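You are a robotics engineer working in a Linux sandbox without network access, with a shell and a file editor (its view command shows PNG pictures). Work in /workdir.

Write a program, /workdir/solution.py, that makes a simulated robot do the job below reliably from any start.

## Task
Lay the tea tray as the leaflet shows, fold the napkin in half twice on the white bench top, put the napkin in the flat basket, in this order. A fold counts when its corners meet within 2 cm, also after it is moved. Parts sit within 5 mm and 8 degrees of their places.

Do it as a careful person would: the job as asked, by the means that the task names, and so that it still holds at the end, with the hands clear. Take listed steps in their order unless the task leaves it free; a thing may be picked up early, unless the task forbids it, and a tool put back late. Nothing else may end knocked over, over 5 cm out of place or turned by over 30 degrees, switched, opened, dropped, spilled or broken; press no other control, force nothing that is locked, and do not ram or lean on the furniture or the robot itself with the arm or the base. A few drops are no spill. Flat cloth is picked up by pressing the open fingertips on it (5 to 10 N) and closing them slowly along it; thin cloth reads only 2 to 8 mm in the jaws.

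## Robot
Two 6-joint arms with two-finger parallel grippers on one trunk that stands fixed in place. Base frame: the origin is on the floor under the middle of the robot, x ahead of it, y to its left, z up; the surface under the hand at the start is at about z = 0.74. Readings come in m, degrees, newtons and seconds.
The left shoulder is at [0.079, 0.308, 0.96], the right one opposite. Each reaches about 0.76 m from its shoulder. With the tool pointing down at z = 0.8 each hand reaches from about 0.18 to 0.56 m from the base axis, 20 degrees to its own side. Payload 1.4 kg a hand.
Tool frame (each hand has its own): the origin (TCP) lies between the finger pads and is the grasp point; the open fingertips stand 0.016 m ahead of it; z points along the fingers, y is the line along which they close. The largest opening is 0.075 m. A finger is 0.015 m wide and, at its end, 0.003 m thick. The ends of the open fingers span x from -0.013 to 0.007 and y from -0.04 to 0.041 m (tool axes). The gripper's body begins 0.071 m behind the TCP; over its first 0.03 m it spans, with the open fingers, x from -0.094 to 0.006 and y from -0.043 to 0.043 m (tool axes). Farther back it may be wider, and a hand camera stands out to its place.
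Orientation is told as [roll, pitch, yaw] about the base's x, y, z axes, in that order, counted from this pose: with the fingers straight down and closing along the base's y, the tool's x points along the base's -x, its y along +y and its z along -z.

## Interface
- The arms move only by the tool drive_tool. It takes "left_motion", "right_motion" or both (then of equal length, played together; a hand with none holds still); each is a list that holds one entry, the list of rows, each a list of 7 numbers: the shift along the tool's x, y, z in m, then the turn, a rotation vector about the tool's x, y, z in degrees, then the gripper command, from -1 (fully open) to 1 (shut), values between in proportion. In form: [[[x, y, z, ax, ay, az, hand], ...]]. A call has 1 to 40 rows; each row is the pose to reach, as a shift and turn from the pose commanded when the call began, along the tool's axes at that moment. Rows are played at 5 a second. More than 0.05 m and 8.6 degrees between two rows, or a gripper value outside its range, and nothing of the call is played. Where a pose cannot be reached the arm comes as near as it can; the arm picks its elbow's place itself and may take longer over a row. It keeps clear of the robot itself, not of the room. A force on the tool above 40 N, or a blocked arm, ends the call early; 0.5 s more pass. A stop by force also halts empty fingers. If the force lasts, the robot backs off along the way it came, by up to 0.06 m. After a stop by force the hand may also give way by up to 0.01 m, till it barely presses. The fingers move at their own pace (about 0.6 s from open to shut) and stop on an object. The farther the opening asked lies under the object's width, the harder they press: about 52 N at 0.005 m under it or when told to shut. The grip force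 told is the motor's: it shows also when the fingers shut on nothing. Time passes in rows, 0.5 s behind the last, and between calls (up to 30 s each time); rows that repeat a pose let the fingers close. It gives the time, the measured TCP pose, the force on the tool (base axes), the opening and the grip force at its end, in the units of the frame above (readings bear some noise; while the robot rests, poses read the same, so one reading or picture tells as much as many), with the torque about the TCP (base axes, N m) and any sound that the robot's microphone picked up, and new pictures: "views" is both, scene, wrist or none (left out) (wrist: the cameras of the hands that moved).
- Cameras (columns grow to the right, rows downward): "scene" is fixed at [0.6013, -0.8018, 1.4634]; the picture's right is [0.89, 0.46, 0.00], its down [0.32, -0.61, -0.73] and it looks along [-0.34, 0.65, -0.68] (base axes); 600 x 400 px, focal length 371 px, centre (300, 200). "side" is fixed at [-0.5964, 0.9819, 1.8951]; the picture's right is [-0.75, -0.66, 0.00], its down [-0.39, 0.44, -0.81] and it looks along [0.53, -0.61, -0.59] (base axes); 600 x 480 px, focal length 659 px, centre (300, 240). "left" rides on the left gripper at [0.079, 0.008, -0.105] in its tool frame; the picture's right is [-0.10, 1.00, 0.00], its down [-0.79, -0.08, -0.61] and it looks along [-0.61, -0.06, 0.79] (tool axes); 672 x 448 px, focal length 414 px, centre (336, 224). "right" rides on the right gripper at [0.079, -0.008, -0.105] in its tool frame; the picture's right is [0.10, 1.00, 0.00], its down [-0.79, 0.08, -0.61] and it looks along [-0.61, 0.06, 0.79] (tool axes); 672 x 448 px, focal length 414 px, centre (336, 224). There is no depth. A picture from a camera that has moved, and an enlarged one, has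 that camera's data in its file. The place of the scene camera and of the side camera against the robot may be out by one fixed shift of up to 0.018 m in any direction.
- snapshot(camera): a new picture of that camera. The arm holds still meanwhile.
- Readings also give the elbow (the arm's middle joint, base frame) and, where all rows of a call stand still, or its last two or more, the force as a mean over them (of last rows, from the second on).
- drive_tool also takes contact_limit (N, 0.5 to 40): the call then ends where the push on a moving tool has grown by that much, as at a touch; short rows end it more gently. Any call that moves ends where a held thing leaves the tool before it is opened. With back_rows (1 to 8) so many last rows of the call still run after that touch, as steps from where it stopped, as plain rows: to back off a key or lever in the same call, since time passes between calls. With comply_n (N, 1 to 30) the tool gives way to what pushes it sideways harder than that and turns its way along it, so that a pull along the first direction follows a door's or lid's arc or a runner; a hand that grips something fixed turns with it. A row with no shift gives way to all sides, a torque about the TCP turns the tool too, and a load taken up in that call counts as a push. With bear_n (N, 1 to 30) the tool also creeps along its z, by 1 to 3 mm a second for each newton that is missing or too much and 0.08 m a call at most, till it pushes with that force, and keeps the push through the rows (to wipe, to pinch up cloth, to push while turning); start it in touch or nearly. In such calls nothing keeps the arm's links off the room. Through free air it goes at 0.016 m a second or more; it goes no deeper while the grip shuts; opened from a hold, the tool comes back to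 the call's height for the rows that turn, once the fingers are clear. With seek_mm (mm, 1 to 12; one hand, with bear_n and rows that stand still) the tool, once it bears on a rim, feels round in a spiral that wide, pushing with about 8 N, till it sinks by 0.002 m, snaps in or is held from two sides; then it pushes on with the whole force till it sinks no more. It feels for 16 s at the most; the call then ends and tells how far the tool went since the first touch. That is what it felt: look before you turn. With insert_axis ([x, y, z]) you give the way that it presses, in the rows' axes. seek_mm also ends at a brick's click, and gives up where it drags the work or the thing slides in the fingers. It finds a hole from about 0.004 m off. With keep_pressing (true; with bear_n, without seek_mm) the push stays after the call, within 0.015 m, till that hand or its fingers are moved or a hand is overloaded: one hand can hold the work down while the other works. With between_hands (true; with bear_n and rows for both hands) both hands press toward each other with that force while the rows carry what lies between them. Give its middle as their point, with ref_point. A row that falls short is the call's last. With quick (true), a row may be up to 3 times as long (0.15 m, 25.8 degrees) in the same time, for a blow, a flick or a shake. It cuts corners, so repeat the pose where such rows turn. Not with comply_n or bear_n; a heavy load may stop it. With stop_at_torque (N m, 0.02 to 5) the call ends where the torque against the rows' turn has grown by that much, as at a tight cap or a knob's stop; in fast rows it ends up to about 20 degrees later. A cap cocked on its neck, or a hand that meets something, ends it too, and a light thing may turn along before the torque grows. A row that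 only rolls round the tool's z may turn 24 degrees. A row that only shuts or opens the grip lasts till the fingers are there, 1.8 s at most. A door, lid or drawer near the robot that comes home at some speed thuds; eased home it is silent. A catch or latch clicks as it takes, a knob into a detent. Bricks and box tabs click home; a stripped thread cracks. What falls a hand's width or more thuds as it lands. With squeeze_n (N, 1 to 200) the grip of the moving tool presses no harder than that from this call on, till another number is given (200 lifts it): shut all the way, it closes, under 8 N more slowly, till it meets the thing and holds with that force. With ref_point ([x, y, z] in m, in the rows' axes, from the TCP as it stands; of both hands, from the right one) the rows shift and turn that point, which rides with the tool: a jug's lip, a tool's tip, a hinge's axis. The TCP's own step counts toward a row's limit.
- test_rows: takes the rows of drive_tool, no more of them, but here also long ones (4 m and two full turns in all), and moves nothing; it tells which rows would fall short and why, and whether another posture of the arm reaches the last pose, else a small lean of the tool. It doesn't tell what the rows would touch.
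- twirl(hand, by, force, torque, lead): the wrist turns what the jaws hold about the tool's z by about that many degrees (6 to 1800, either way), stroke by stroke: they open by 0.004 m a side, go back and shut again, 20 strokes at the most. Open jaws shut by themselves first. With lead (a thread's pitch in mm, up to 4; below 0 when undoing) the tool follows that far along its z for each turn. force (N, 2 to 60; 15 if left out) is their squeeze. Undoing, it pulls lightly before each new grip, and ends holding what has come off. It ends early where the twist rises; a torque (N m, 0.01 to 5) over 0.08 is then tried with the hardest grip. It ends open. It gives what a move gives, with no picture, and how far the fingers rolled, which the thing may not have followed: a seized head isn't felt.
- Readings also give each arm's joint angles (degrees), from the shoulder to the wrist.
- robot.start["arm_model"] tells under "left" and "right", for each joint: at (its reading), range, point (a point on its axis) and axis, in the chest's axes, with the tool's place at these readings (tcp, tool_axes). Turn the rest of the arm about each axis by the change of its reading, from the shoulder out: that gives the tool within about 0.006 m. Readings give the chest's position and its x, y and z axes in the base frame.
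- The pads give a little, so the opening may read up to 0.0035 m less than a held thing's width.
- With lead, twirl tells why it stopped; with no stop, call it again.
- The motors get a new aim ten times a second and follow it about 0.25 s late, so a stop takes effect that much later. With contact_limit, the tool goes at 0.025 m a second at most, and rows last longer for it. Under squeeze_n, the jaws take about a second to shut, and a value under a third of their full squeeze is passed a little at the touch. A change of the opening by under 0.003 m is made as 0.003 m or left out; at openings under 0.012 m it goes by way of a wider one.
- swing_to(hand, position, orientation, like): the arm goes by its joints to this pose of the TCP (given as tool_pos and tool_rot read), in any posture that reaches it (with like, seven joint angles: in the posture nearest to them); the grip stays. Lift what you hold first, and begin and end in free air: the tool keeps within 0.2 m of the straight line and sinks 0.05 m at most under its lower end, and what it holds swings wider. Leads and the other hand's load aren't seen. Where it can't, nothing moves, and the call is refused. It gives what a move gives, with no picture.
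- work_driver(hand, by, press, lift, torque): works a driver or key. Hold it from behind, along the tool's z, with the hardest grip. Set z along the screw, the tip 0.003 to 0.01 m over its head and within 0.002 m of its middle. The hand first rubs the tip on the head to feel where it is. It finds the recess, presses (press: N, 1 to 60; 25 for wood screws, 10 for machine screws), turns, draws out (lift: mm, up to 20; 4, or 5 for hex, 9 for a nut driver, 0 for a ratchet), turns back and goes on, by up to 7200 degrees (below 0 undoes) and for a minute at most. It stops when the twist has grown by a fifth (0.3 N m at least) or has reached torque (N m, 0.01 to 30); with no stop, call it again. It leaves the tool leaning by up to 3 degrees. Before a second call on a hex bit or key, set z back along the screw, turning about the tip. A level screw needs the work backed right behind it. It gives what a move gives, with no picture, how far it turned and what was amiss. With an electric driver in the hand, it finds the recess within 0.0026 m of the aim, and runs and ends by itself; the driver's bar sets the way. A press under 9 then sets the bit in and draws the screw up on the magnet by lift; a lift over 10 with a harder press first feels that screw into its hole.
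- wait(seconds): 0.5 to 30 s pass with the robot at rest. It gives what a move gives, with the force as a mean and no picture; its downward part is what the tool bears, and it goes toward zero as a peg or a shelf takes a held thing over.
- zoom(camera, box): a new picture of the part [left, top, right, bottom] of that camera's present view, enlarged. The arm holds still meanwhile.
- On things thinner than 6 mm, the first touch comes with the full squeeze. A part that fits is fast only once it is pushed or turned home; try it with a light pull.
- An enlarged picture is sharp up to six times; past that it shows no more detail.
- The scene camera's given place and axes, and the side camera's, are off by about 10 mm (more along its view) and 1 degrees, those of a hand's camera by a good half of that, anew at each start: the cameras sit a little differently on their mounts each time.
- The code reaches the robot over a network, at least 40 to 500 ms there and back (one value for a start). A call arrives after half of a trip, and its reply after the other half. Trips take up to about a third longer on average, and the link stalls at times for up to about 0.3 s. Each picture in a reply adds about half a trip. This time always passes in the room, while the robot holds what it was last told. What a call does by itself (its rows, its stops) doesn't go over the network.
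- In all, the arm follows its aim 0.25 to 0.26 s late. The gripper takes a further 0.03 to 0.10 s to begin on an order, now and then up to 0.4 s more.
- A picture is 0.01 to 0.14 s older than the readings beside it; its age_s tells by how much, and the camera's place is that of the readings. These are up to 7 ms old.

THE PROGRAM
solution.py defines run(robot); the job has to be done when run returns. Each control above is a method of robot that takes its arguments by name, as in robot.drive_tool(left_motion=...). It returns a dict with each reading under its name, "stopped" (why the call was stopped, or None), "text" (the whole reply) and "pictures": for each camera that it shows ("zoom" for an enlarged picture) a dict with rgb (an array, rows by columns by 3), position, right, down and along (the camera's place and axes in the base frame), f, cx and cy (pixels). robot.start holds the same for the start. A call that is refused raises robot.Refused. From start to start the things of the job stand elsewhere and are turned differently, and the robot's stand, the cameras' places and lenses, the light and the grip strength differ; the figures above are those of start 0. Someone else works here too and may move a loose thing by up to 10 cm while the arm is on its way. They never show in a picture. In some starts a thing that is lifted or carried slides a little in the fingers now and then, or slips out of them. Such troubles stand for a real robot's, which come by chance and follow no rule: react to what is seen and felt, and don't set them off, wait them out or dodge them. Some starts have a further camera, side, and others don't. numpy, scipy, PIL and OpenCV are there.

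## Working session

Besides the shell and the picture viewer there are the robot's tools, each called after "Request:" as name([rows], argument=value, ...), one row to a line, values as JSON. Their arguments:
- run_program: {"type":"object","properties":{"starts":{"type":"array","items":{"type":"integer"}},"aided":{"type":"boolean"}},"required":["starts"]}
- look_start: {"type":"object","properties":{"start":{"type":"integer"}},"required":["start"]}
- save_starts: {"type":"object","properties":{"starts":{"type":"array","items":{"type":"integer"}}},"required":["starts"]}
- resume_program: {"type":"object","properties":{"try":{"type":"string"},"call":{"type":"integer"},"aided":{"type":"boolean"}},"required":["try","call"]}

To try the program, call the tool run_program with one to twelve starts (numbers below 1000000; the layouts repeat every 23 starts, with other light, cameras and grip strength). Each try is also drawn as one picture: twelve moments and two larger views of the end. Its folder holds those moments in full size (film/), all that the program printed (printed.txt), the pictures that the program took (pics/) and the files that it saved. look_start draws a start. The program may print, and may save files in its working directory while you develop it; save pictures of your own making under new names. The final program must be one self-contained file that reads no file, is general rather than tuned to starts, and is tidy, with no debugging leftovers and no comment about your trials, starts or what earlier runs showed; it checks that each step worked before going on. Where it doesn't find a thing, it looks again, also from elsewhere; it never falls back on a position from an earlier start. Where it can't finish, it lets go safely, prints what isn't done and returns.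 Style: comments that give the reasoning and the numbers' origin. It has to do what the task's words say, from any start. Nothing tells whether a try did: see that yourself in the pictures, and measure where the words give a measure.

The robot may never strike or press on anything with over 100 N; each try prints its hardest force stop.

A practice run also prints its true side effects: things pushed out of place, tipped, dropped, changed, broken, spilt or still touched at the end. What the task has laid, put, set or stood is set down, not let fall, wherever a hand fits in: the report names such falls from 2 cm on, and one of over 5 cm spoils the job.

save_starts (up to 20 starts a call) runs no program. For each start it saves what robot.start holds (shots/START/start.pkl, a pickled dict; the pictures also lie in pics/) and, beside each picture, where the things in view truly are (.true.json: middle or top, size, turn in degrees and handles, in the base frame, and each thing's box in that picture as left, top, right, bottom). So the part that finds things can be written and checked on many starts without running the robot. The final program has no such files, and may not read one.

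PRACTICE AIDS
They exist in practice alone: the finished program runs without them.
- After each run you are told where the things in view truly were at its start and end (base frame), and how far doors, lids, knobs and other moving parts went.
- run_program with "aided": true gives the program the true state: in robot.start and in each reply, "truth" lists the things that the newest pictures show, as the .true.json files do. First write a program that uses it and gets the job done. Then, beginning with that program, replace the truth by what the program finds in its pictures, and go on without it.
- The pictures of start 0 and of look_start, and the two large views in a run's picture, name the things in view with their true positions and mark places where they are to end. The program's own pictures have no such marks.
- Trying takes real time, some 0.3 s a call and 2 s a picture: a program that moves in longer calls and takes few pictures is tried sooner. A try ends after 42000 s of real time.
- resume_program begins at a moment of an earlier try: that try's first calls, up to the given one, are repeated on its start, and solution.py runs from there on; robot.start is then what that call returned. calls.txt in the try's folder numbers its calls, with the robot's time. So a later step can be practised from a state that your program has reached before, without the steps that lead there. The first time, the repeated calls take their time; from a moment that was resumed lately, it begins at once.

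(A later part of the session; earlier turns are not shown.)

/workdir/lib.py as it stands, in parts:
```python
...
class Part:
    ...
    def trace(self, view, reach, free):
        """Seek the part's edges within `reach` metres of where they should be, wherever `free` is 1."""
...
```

```bash
cd /workdir && cat > tr.sh <<'E'
#!/bin/bash
# tr.sh RUN [grep -v pattern]
for d in /workdir/runs/$1_start*; do echo == ${d##*start}; grep -v -e "'inset'" -e 'NAP start' ${2:+-e "$2"} $d/trace.txt | sed -E 's/NAP //; s/open [0-9.]+ //; s/, /,/g; s/roll //g; s/^[0-9]+    moved/   m/; s/; the commanded.*//; s/ z \[[0-4],[0-4],[0-4],[0-4]\]//' | cut -c1-130; done
E
./tr.sh 027 | sed 's/ y \[[-0-9]*,[23][0-9][0-9]\] \[[-0-9]*,[23][0-9][0-9]\] max [0-9]*//' | grep -v -e ' pressed' | head -190
```

```text
== 0
2 FIRST [0.42,-0.108,0.74] 70 1 0 [1,1]
11 press l 8 [1.8,-0.6,1.] -0.0 10.4 0.055 r 24 [0.2,0.3,1.] 0.1 9.2 0.055
12 shut l 8 [1.6,-1.3,1.1] -0.2 11.9 0.0021 r 24 [-0.2,-0.9,0.5] -0.1 10.7 0.0018
14 up [0.0018,0.0018]
19 FOLD1 top 17 x [20,0] [4,0]
29 press l 0 [-3.3,2.3,1.] 0.2 3.0 0.0 r 0 [0.1,-0.8,1.] -0.1 3.5 0.0
   m [0,0] [0,0] [0,0] [0,0]
30 back l 0 [-0.5,-1.2,1.1] -0.1 0.5 0.0 r 0 [-0.7,0.7,1.] 0.0 2.5 0.0
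30 back top 17 x [19,1] [3,1]
   m [20,-1] [22,-2] [21,-1] [18,-1]
33 fwd l 0 [-0.6,-1.2,0.8] -0.1 0.1 0.0 r 0 [0.1,1.3,1.3] 0.1 1.9 0.0
33 fwd top 17 x [20,-1] [3,0]
   m [20,2] [2,3] [2,2] [20,0]
36 fwd l 0 [-0.6,-1.1,0.3] -0.1 -0.4 0.0 r 0 [-0.6,1.3,1.5] 0.2 2.0 0.0
36 fwd top 17 x [19,-2] [3,0]
   m [21,1] [1,3] [1,3] [20,1]
41 CORRECTED top 17 x [19,-3] [4,1]
   m [-1,0] [-1,0] [0,1] [-1,-1]
44 SECOND [0.4,-0.08,0.74] [32,24] hem hand right
53 press l 32 [-0.,-2.3,1.] 1.7 9.3 0.0504 r 24 [0.1,0.1,1.] 1.9 7.2 0.0499
54 13 l 32 [0.,-9.4,1.2] 5.2 6.2 0.014 r 24 [-3.5,-1.3,1.1] 6.9 4.2 0.014
54 ploughed top 19 x [2,6] [-1,3] y [-266,10] [-263,13] max 266 z [7,3,1,1]
55 shut l 32 [0.,-20.,0.7] 5.8 8.9 0.0 r 24 [-3.8,-2.2,1.2] 9.6 6.2 0.0044
57 up [0.0,0.0035]
57 pinched top 31 x [2,6] [-2,3] y [-257,9] [-253,12] max 257 z [18,2,1,12]
   m [40,17] [-6,0] [-6,0] [42,4]
60 hang top 302 x [3,5] [-11,1] y [17,29] [31,33] max 267 z [288,29,23,282]
64 near top 77 x [-3,5] [-4,-1] y [-83,34] [-82,40] max 106 z [58,2,1,52]
66 fix [-40.,-30.,0.]
68 laid top 40 x [-3,5] [-5,0] y [-81,4] [-79,9] max 85 z [19,2,1,13]
   m [3,-31] [1,-1] [0,0] [3,-31]
72 open top 47 x [-2,12] [-4,-1] y [-94,-10] [-92,3] max 97 z [21,2,1,18]
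73 FOLD2 top 38 x [-27,17] [-4,0] y [-55,-9] [-78,8] max 83 z [2,2,1,17]
   m [23,-17] [-3,-4] [-2,-4] [-1,-5]
85 press r 0 [-0.3,-0.5,1.] 1.9 9.7 0.0649
86 shut r 0 [0.2,9.3,4.1] 4.1 10.0 0.0062
88 up [0.0016]
88 pinched top 37 x [-27,13] [-4,-1] y [-50,-11] [-73,3] max 78 z [5,2,1,16]
   m [-8,11] [-13,13] [-13,12] [-8,7]
89 THIRD [0.013,1.,0.] False
91 hang top 197 x [-28,-20] [37,6] y [-68,132] [-132,105] max 173 z [61,37,27,66]
93 laid top 69 x [4,-32] [39,5] y [-71,148] [-105,111] max 181 z [5,37,28,27]
96 BASKET top 67 x [-3,-32] [39,6] y [-69,152] [-110,114] max 182 z [5,37,28,18]
== 103
2 FIRST [0.42,-0.058,0.74] 45 1 0 [1,-1]
9 press l 8 [0.8,1.5,1.] 0.2 8.1 0.055 r 0 [-1.5,0.2,1.] 0.3 10.2 0.055
10 shut l 8 [0.9,-2.5,0.4] -0.7 8.4 0.0261 r 0 [-1.2,-2.2,0.4] -0.4 11.3 0.0304
12 up [0.002,0.0023]
17 FOLD1 top 21 x [12,-8] [12,-6]
27 press l 0 [1.2,1.1,1.] -0.0 3.7 0.0 r 0 [1.4,0.9,1.] 0.1 3.4 0.0
   m [0,0] [0,0] [0,0] [0,0]
28 back l 0 [2.,-0.9,1.4] 0.1 0.3 0.0 r 0 [1.8,1.1,1.] 0.4 3.6 0.0
28 back top 21 x [12,-9] [11,-6]
   m [23,0] [25,-1] [24,0] [23,-1]
31 fwd l 0 [2.2,-0.1,1.3] 0.0 0.2 0.0 r 0 [1.1,1.4,1.1] 0.4 2.7 0.0
31 fwd top 21 x [11,-8] [12,-6]
   m [13,-1] [11,-1] [11,-1] [13,0]
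34 fwd l 0 [1.9,0.5,1.4] 0.0 0.0 0.0 r 0 [0.7,2.1,1.] 0.4 2.4 0.0
34 fwd top 21 x [12,-8] [11,-6]
   m [11,0] [11,0] [11,1] [12,1]
39 CORRECTED top 21 x [11,-8] [11,-6]
   m [0,0] [1,-1] [1,-1] [-1,-1]
42 SECOND [0.4,0.04,0.74] [16,40] hem hand right
50 press l 16 [-1.,0.7,1.] 2.9 7.5 0.0449 r 40 [-0.2,-3.4,1.] 1.6 9.5 0.0452
51 halt l 16 [-0.1,0.1,1.5] 6.2 -0.2 0.0121 r 40 [-8.3,3.7,7.2] 6.8 0.9 0.0125
55 13 l 16 [0.2,-13.6,0.6] 6.9 8.0 0.0121 r 40 [-1.8,-10.,2.7] 7.8 7.9 0.0125
55 ploughed top 19 x [10,16] [6,12] y [-270,17] [-267,20] max 276 z [6,4,1,0]
56 shut l 16 [-0.1,-12.1,1.1] 7.0 8.5 0.0 r 40 [-2.3,-10.7,2.8] 8.2 9.3 0.0027
58 stopped stopped in row 4 (left hand): the held thing left the tool
58 GAVE UP stopped
== 104
2 FIRST [0.42,-0.089,0.74] 60 -1 0 [1,1]
11 press l 0 [-2.2,-2.5,1.] -0.6 10.1 0.0551 r 0 [1.3,-0.7,1.] -0.2 11.0 0.0549
12 shut l 0 [-2.2,-2.2,1.] -0.6 10.7 0.0022 r 0 [1.4,-1.7,0.8] -0.4 12.6 0.002
14 up [0.002,0.0018]
19 FOLD1 top 19 x [-2,-7] [0,-4]
28 press l 0 [-0.8,-0.5,1.] -0.1 4.1 0.0 r 24 [2.1,-0.9,1.] -0.3 2.5 0.0
   m [0,0] [1,1] [1,1] [0,0]
29 back l 0 [-0.2,-0.8,2.2] -0.1 1.8 0.0 r 24 [3.5,-3.6,1.9] -0.6 0.4 0.0
29 back top 19 x [-1,-8] [-1,-5]
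   m [-13,0] [-21,-2] [-22,-2] [-12,-1]
32 fwd l 0 [1.1,-0.1,1.3] -0.1 0.6 0.0 r 24 [4.4,-2.6,1.6] -0.5 0.8 0.0
32 fwd top 19 x [-2,-7] [0,-4]
   m [0,0] [0,0] [1,1] [-1,1]
35 fwd l 0 [1.5,-1.8,1.4] -0.3 0.3 0.0 r 24 [3.6,-3.1,1.9] -0.5 0.7 0.0
35 fwd top 19 x [-2,-8] [-1,-5]
   m [1,1] [0,0] [-1,-1] [1,-1]
40 CORRECTED top 19 x [-3,-7] [-1,-5]
   m [1,1] [0,1] [0,1] [0,1]
43 SECOND [0.43,-0.02,0.74] [24,32] hem hand left
50 press l 24 [-0.7,-2.3,1.] 3.2 9.3 0.0454 r 32 [-0.,0.8,1.] 3.5 8.9 0.0445
51 halt l 24 [1.2,-6.8,1.6] 6.8 0.2 0.0122 r 32 [0.3,-2.2,0.8] 7.4 0.1 0.0131
52 stopped None
52 GAVE UP stopped
== 108
2 FIRST [0.405,-0.068,0.74] 50 -1 0 [1,1]
11 press l 0 [2.9,0.1,1.] 0.1 9.6 0.0549 r 0 [-0.1,-0.9,1.] -0.0 8.8 0.0549
12 shut l 0 [2.,-2.2,0.8] -0.4 9.8 0.0021 r 0 [-0.4,-2.2,1.] -0.2 8.8 0.002
14 up [0.0019,0.002]
19 FOLD1 top 19 x [0,-6] [3,-7]
30 press l 0 [2.6,-1.6,1.] 0.1 3.7 0.0 r 16 [-3.9,3.2,1.] 0.5 5.5 0.0
   m [0,0] [0,0] [0,0] [0,0]
31 back l 0 [2.2,-2.1,2.3] 0.4 1.5 0.0 r 16 [0.6,0.1,2.] -0.1 1.3 0.0
31 back top 19 x [1,-7] [2,-6]
   m [-25,1] [-19,-1] [-19,0] [-25,0]
34 fwd l 0 [2.2,-2.1,2.] 0.4 1.0 0.0 r 16 [1.8,0.1,1.8] -0.3 2.5 0.0
34 fwd top 19 x [1,-7] [2,-6]
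   m [-1,0] [-1,0] [-1,0] [-1,0]
37 fwd l 0 [2.3,-1.3,2.] 0.4 2.6 0.0 r 16 [1.3,1.2,1.6] -0.1 2.0 0.0
37 fwd top 19 x [1,-7] [2,-7]
   m [0,0] [-3,0] [-4,0] [0,0]
42 CORRECTED top 19 x [1,-7] [3,-7]
   m [0,0] [-1,0] [0,0] [0,0]
45 SECOND [0.43,-0.02,0.74] [32,24] hem hand left
48 stopped None
48 GAVE UP stopped
== 111
2 FIRST [0.42,-0.101,0.74] 60 -1 0 [1,1]
10 press l 8 [2.6,1.6,1.] 0.5 11.5 0.055 r 0 [-0.3,-1.,1.] -0.2 9.6 0.055
11 shut l 8 [2.1,-3.4,0.3] -0.4 9.5 0.0022 r 0 [-1.2,-1.5,0.8] -0.3 10.7 0.0019
13 up [0.0019,0.0019]
18 FOLD1 top 19 x [-1,-5] [0,-4]
29 press l 0 [4.,-1.7,1.] -0.3 5.8 0.0 r 24 [-0.4,0.4,1.] -0.1 5.7 0.0
   m [0,0] [0,0] [0,0] [0,0]
30 back l 0 [1.8,2.9,1.4] 0.4 5.0 0.0 r 24 [9.1,-3.1,1.9] -0.6 5.3 0.0
30 back top 19 x [-1,-5] [0,-4]
   m [-18,1] [-13,1] [-14,1] [-18,1]
33 fwd l 0 [2.5,2.6,1.5] 0.4 5.2 0.0 r 24 [8.8,-2.9,1.9] -0.7 3.5 0.0
33 fwd top 19 x [-1,-5] [0,-4]
   m [0,0] [-1,-1] [-1,-1] [0,0]
36 fwd l 0 [2.9,1.4,1.8] 0.4 3.5 0.0 r 24 [8.6,-2.7,1.8] -0.7 4.3 0.0
36 fwd top 19 x [-1,-5] [0,-4]
   m [0,0] [0,0] [0,0] [0,0]
41 CORRECTED top 19 x [-1,-6] [0,-4]
   m [0,1] [0,0] [0,0] [1,1]
44 SECOND [0.43,-0.02,0.74] [32,32] hem hand left
55 press l 32 [-0.1,0.,1.] 2.6 8.1 0.0446 r 32 [2.6,-0.6,1.] 2.8 11.4 0.0446
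56 stopped stopped in row 5 (right hand): the held thing left the tool
56 GAVE UP stopped
== 112
2 FIRST [0.42,-0.14,0.74] 70 1 0 [1,1]
11 press l 16 [0.6,-0.3,1.] 0.1 11.6 0.0548 r 16 [0.7,1.,1.] 0.2 9.2 0.0548
12 shut l 16 [0.7,-3.,0.2] -0.4 11.1 0.0311 r 16 [0.9,-3.1,0.7] -0.6 10.9 0.0302
14 stopped stopped in row 3 (right hand): the held thing left the tool
14 GAVE UP stopped
== 18
2 FIRST [0.42,-0.136,0.74] 70 1 0 [1,1]
11 press l 8 [1.5,-0.1,1.] 0.0 10.8 0.055 r 16 [-0.5,-1.1,1.] -0.2 10.2 0.055
12 shut l 8 [1.9,-2.3,1.1] -0.3 9.5 0.0259 r 16 [0.6,-3.,0.4] -0.7 11.4 0.0257
14 up [0.0019,0.0022]
19 FOLD1 top 16 x [9,-4] [5,-1]
29 press l 0 [-0.5,-1.1,1.] -0.3 2.9 0.0 r 0 [0.2,0.2,1.] 0.1 3.7 0.0
   m [0,0] [0,0] [0,-1] [0,1]
30 back l 0 [2.2,-4.7,1.8] -0.8 0.1 0.0 r 0 [-0.1,-0.3,1.5] -0.1 2.1 0.0
30 back top 15 x [8,-2] [5,-2]
   m [18,-2] [23,-1] [23,-1] [17,-1]
33 fwd l 0 [2.,-4.8,1.3] -0.8 1.9 0.0 r 0 [0.2,-0.1,1.4] 0.0 2.2 0.0
33 fwd top 15 x [8,-2] [4,-3]
   m [9,0] [5,1] [4,0] [9,0]
36 fwd l 0 [2.2,-4.5,1.7] -0.9 -1.5 0.0 r 0 [-0.4,0.6,1.5] 0.0 1.8 0.0
36 fwd top 15 x [8,-4] [5,-2]
   m [9,1] [3,0] [4,0] [9,0]
41 CORRECTED top 16 x [9,-3] [4,-3]
   m [2,3] [-1,4] [-2,3] [3,3]
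44 GAVE UP no plan 2
== 21
2 FIRST [0.42,-0.063,0.74] 60 -1 0 [1,1]
10 press l 0 [0.2,-1.8,1.] -0.2 8.6 0.055 r 0 [-0.2,0.2,1.] 0.1 8.6 0.055
11 shut l 0 [-0.7,-1.6,0.8] -0.1 7.5 0.002 r 0 [-0.5,-2.8,0.6] -0.6 9.8 0.002
13 up [0.002,0.002]
18 FOLD1 top 19 x [-1,-5] [2,-3]
28 press l 0 [-0.2,-0.3,1.] 0.1 3.0 0.0 r 32 [1.1,-0.8,1.] -0.2 4.3 0.0
   m [0,0] [0,0] [0,0] [0,0]
29 back l 0 [2.2,-1.2,3.7] 0.1 1.4 0.0 r 32 [6.6,-3.1,2.] -0.8 1.4 0.0
29 back top 19 x [-1,-5] [1,-3]
   m [2,-2] [-17,-1] [-18,0] [2,-2]
32 fwd l 0 [3.,-0.4,3.7] 0.0 0.2 0.0 r 32 [5.7,-2.9,1.9] -0.7 1.5 0.0
32 fwd top 19 x [0,-6] [2,-3]
   m [0,0] [-2,0] [-1,0] [1,-1]
35 fwd l 0 [2.6,-0.1,3.2] 0.0 0.2 0.0 r 32 [6.3,-3.2,2.2] -0.7 0.6 0.0
35 fwd top 19 x [-1,-5] [2,-3]
   m [1,-1] [-1,-1] [-1,-1] [0,0]
40 CORRECTED top 19 x [-1,-6] [2,-3]
   m [1,1] [-3,-1] [-3,-2] [1,-1]
43 SECOND [0.43,-0.02,0.74] [40,32] hem hand left
52 press l 40 [-3.2,-2.5,1.] 3.3 8.3 0.0452 r 32 [0.2,-0.2,1.] 4.0 9.0 0.0445
53 shut l 40 [0.5,-14.3,1.9] 5.9 11.6 0.0085 r 32 [-10.7,-2.,5.] 9.5 5.6 0.0037
55 up [0.0018,0.0013]
55 pinched top 28 x [21,-5] [-31,43] y [-280,-15] [-229,-63] max 280 z [6,1,1,8]
```

```bash
cd /workdir && ls
```

```text
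build.sh
cal1.py
cal2.py
cal3.py
cal4.py
caldata.pkl
caldata2.pkl
dev_util.py
exp
fake.py
fing.pkl
fing.py
fr.py
lay.py
leaf.pkl
lib.py
mk.sh
pics
runs
seq.py
sh.py
shapes.pkl
shapeviews.pkl
shots
show.py
shp.py
shpfit.py
shut.py
solution.py
src
start0
stops.py
sv.py
t1.py
t10.py
t11.py
t12.py
t13.py
t14.py
t15.py
t16.py
t17.py
t18.py
t19.py
t2.py
t20.py
t21.py
t22.py
t23.py
t24.py
t25.py
t26.py
t27.py
t28.py
t29.py
t3.py
t30.py
t31.py
t32.py
t33.py
t34.py
t35.py
t36.py
t4.py
t40.py
t41.py
t42.py
t43.py
t44.py
t45.py
t5.py
t6.py
t7.py
t8.py
t9.py
tr.sh
v
```

```bash
cd /workdir && wc -l src/*.py exp/*.py && cat exp/fold.py
```

```text
    72 src/10_geometry.py
   147 src/20_arm.py
    94 src/25_body.py
   120 src/30_view.py
   243 src/35_calibrate.py
    98 src/40_shapes.py
   225 src/45_parts.py
    40 src/47_leaflet.py
   209 src/50_room.py
   113 src/60_survey.py
   385 src/70_tray.py
   144 src/80_napkin.py
    24 exp/a.py
    24 exp/b.py
    55 exp/base.py
    47 exp/c.py
     1 exp/cals.py
    40 exp/common.py
    19 exp/d.py
    26 exp/devlog.py
    30 exp/e.py
    22 exp/f.py
   107 exp/fold.py
    11 exp/g.py
    87 exp/h.py
   106 exp/i.py
    39 exp/j.py
    87 exp/k.py
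    25 exp/kin.py
    11 exp/l.py
    98 exp/m.py
    58 exp/n.py
    21 exp/nap.py
    78 exp/o.py
    25 exp/p.py
   117 exp/pinch.py
    64 exp/q.py
  3112 total
def rep(s,ps): trace(s,*[x for p in ps for x in (p.arm.side[0],int(round(np.degrees(p.tilt))),((p.arm.tips()-p.tips)@np.c_[np.cross(p.inward,UP),p.inward,UP]*1e3).round(1),'roll %.1f'%np.degrees(np.arcsin(p.arm.pose()[1][:,1]@UP*np.sign(p.arm.pose()[1][:,1]@p.inward))),p.arm.force[2],p.arm.gap)])
def raised(ps,by): return [p.shifted(by*UP) for p in ps]
def move(room,stages,*a,**k):
    if not move_pinches(room,stages,*a,**k): trace('stopped',LOG[0].last['stopped']); raise Trouble('stopped')
    return stages[-1]
def approach(room,ps,gap):
    B=room.body; up=raised(ps,.05)
    if len(ps)==1: room.park(B.other(ps[0].arm))
    order=sorted(up,key=lambda p:-room.gauge(p.arm)(p.posture(),gap))
    if len(ps)>1 and room.gauge(order[0].arm)(order[0].posture(),gap)<.015: room.park(order[1].arm)
    for p in order:
        if not room.go(p.arm,p.posture(),gap): raise Trouble('no way to hover')
    move(room,[up,raised(ps,.012)],.012); B.settle([p.arm for p in ps],.001,3); move(room,[raised(ps,.012),raised(ps,-.004)],.004)
def bear(room,ps,force,pushes=None):
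    """press; the goal's height follows the reading"""
    pushes=pushes or {p.arm:0. for p in ps}
    for k in range(4):
        if k and all(abs(p.arm.force[2]-force)<2 for p in ps): break
        level=[p._replace(tips=at_height(p.tips,p.arm.tips()[2]-.001)) for p in ps]
        more={p.arm:float(np.clip(pushes[p.arm]+force-p.arm.force[2],0,20)) for p in ps}
        n=4+int(max(abs(more[a]-pushes[a]) for a in more)>6)
        drags={p.arm:p.arm.drag for p in ps}
        for p in level: p.arm.goal=p.posture(p.arm.goal)
        move(room,[level,level],count=n,pushes={a:np.r_[np.linspace(pushes[a],more[a],n-1)[1:],more[a],more[a]] for a in more},squeeze_n=200)
        ps,pushes=level,more
    return [p._replace(tips=at_height(p.tips,p.arm.tips()[2]-.001)) for p in ps],pushes
def ease_off(room,ps,pushes):
    move(room,[ps,ps],count=3,pushes={a:v*np.array([.66,.33,0]) for a,v in pushes.items()},squeeze_n=200)
    room.floor={p.arm:p.arm.tips()[2]-.001 for p in ps}
    return move(room,[ps,raised(ps,.012)],.004)
def pinch_up(room,ps,gap,force=10):
    approach(room,ps,gap); ps,pushes=bear(room,ps,force); rep('press',ps)
    move(room,[ps,ps],count=1,gaps={p.arm:0 for p in ps},pushes=pushes,squeeze_n=30); rep('shut',ps)
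    ps=ease_off(room,ps,pushes); trace('up',[p.arm.gap for p in ps]); return ps
def plough(room,ps,gap,force=9,style='step',step=.0022,most=10,share=1.):
    """ps: tips midway between the open fingers"""
    ps=[p._replace(roll=np.arcsin(step/gap)) for p in ps]; approach(room,ps,gap); ps,pushes=bear(room,ps,force); rep('press',ps); start=ps
    def at(g):
        roll=min(np.arcsin(step/max(g,.008)),rad(most))
        return [p._replace(roll=roll,tips=p.tips+share*(gap-g)/2*p.inward+(g*np.sin(roll)-step)/2*UP) for p in start]
    if style=='step':
        now=gap
        for _ in range(4):
            gs=np.linspace(now,.013,max(2,int((now-.013)/.004)+1))
            if now<.016 or move_pinches(room,[at(g) for g in gs],count=1,gaps={p.arm:np.r_[gs[1:]] for p in ps},pushes=pushes): break
            now=max(p.arm.gap for p in ps); rep('halt',ps); pushes=bear(room,at(now),force)[1]
        rep('13',at(.013)); nap(LOG[0],'ploughed')
        move(room,[at(.013),at(.004)],count=1,gaps={p.arm:0 for p in ps},pushes=pushes,squeeze_n=30)
    else:
        gs=np.r_[np.linspace(gap,.004,4),.004,.004]
        move(room,[at(g) for g in gs],count=1,gaps={p.arm:[gap,0,0,0,0] for p in ps},pushes=pushes,squeeze_n=30)
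    ps=at(.004); rep('shut',ps); ps=ease_off(room,ps,pushes); trace('up',[p.arm.gap for p in ps]); return ps

FREE=(0,12,-12,24,-24,34,-34)
def plan(room,marks,half,gap,limit=113):
    """marks: (middle with height, angle, rolls); constant tilts"""
    arms=room.body.arms; G={a:room.gauge(a,alone=True) for a in arms}; memo={}
    def way(a,tilt,side):
        if (a,tilt,side) not in memo:
            found=[]; last=0
            for k,(mid,ang,rolls) in enumerate(marks):
                for roll in sorted(rolls,key=lambda r:abs(r-rolls[0])+abs(r-last)*.5):
                    p=Pinch(a,mid+a.sign*half*flat(ang+np.pi/2),ang-side*np.pi/2,side,rad(tilt),rad(roll)); q=p.posture()
                    if q is not None and q[2]>rad(38) and abs(q[5])<rad(limit) and G[a](q,gap if k==0 else 0.)>.003: found.append((p,arm_balls(a,q,gap if k==0 else .03))); last=roll; break
                else: found=None; break
            memo[a,tilt,side]=found
        return memo[a,tilt,side]
    for sides,t in product(((1,-1),(1,1),(-1,-1))[:1 if half<.08 else 3],sorted(product((0,8,16,24,32,40),repeat=2),key=lambda t:np.hypot(*t))):
        if half<.08 and sum(t)<40: continue
        if any(abs(wrapped(ang-s*np.pi/2-a.bearing(mid+a.sign*half*flat(ang+np.pi/2))[0]))>rad(140) for a,s in zip(arms,sides) for mid,ang,_ in marks): continue
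        l=way(arms[0],t[0],sides[0]); r=l and way(arms[1],t[1],sides[1])
        if r and min(between(x[1],y[1]) for x,y in zip(l,r))>.01: return [(x[0],y[0]) for x,y in zip(l,r)]
def floored(room,st): return [[p.shifted((room.floor[p.arm]-BENCH)*UP) for p in ps] for ps in st]
def lay_marks(middle,ang,d,L=.133):
    u=d*flat(ang); end=middle+(L-.076)*u
    return [(at_height(end-a*u,BENCH+z),ang,FREE if z>.03 else (0,)) for a,z in [(L+.034,L+.014),(L+.019,L+.004),(L-.006,L-.006),(L-.041,L-.034),(.025,.045),(.01,.018),(0,.01)]]
def free_room(room,middle,ang,half,near):
    t=np.linspace(-1,1,25); P=np.vstack([np.c_[t,0*t+s][:,::w] for s in(-1,1) for w in(-1,1)])*half@about_z(ang)[:2,:2].T+middle[:2]; P=np.insert(P,2,BENCH,axis=1)
    gaps=[(abs(m.local(P)[:,:2])-h).max(axis=1).min() for m,h in((room.tray,TRAY_HALF),(room.basket,BASKET_HALF))]
    gaps+=[cdist(P[:,:2],p.at(p.kind.shape.skin[::5])[:,:2]).min() for p in room.parts]
    return min(*gaps,P[:,0].min()-near+.015)
def end_mark(middle,ang,inside=.017):
    a2=ang-np.sign(ang)*np.pi/2; return at_height(middle-(.152-inside)*flat(a2),BENCH+.001),a2,(2,)
def plan_first(room,centre,ang0,half,ds=(1,-1)):
    options=[(np.array([x,y,BENCH]),rad(al)*s) for al in(40,45,50,60,70) for s in(1,-1) for x in np.arange(.39,.46,.015) for y in centre[1]+np.arange(-.08,.081,.02)]
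    options=[(abs(m[0]-.415)+.4*abs(m[1]+.1*np.sign(a))+.1*abs(abs(a)-rad(45+150*abs(centre[1])))+2*max(0,.03-s),m,a) for m,a in options for s in [free_room(room,m,a,np.array([.08,.152]),min(.235,centre[0]-.16))] if s>.008]
    for k,(_,m,a) in enumerate(sorted(options,key=lambda o:o[0])[:80]):
        if not all(plan(room,[end_mark(m,a,i)],.056,.045,110) for i in(.012,.045)): continue
        for d in ds:
            lay=lay_marks(m,a,d); top=at_height(centre,lay[0][0][2]); off=(lay[-1][0]+.022*d*flat(a),a,(0,)); first=(at_height(centre,BENCH+.001),ang0,(0,))
            if not plan(room,[first,off,lay[0]],half,.055): continue
            st=plan(room,[first,(at_height(centre,BENCH+.07),ang0,FREE)]+[(top+t*(lay[0][0]-top),ang0+t*(a-ang0),FREE) for t in(0,.5)]+lay+[off],half,.055)
            if st: trace('FIRST',m,round(np.degrees(a)),d,k,[p.side for p in st[0]]); return st[:-1],m,a,d
    raise Trouble('no plan')
def let_go(room,ps,u,level,gap=.04,forward=.02):
    low=[p._replace(tips=at_height(p.tips,room.floor[p.arm]+level)) for p in ps]; move(room,[ps,low],.004)
    wide=[p.shifted((gap/2*np.cos(p.roll))*u+gap/2*abs(np.sin(p.roll))*UP) for p in low] if forward<=.02 else [p.shifted(gap/2*abs(np.sin(p.roll))*UP-gap/2*np.cos(p.roll)*u*.0) for p in low]
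    gs=np.linspace(.012,gap,max(2,int(gap/.007))); move(room,[low,wide],count=len(gs),gaps={p.arm:gs for p in ps})
    if forward>.02: nap(LOG[0],'open'); wide=move(room,[wide,[p.shifted(forward*u) for p in wide]],.008)
    return move(room,[wide,raised(wide,.025)],.008)

def fingertip(room,arm,spot,u,reach=.03):
    G=room.gauge(arm,alone=True); home=heading(u)-arm.sign*np.pi/2*np.sign(u[0])
    for swing,tilt in sorted(product(range(-90,91,15),range(0,41,8)),key=lambda o:abs(o[0])+2*o[1]):
        p=Pinch(arm,spot,wrapped(home+rad(swing)),1,rad(tilt),0.); qs=[p.shifted(s).posture() for s in(reach*u,-reach*u,.06*UP)]
        if all(q is not None and q[2]>rad(44) and abs(q[5])<rad(110) and G(q,0.)>.003 for q in qs): return p
    raise Trouble('no fingertip')
```

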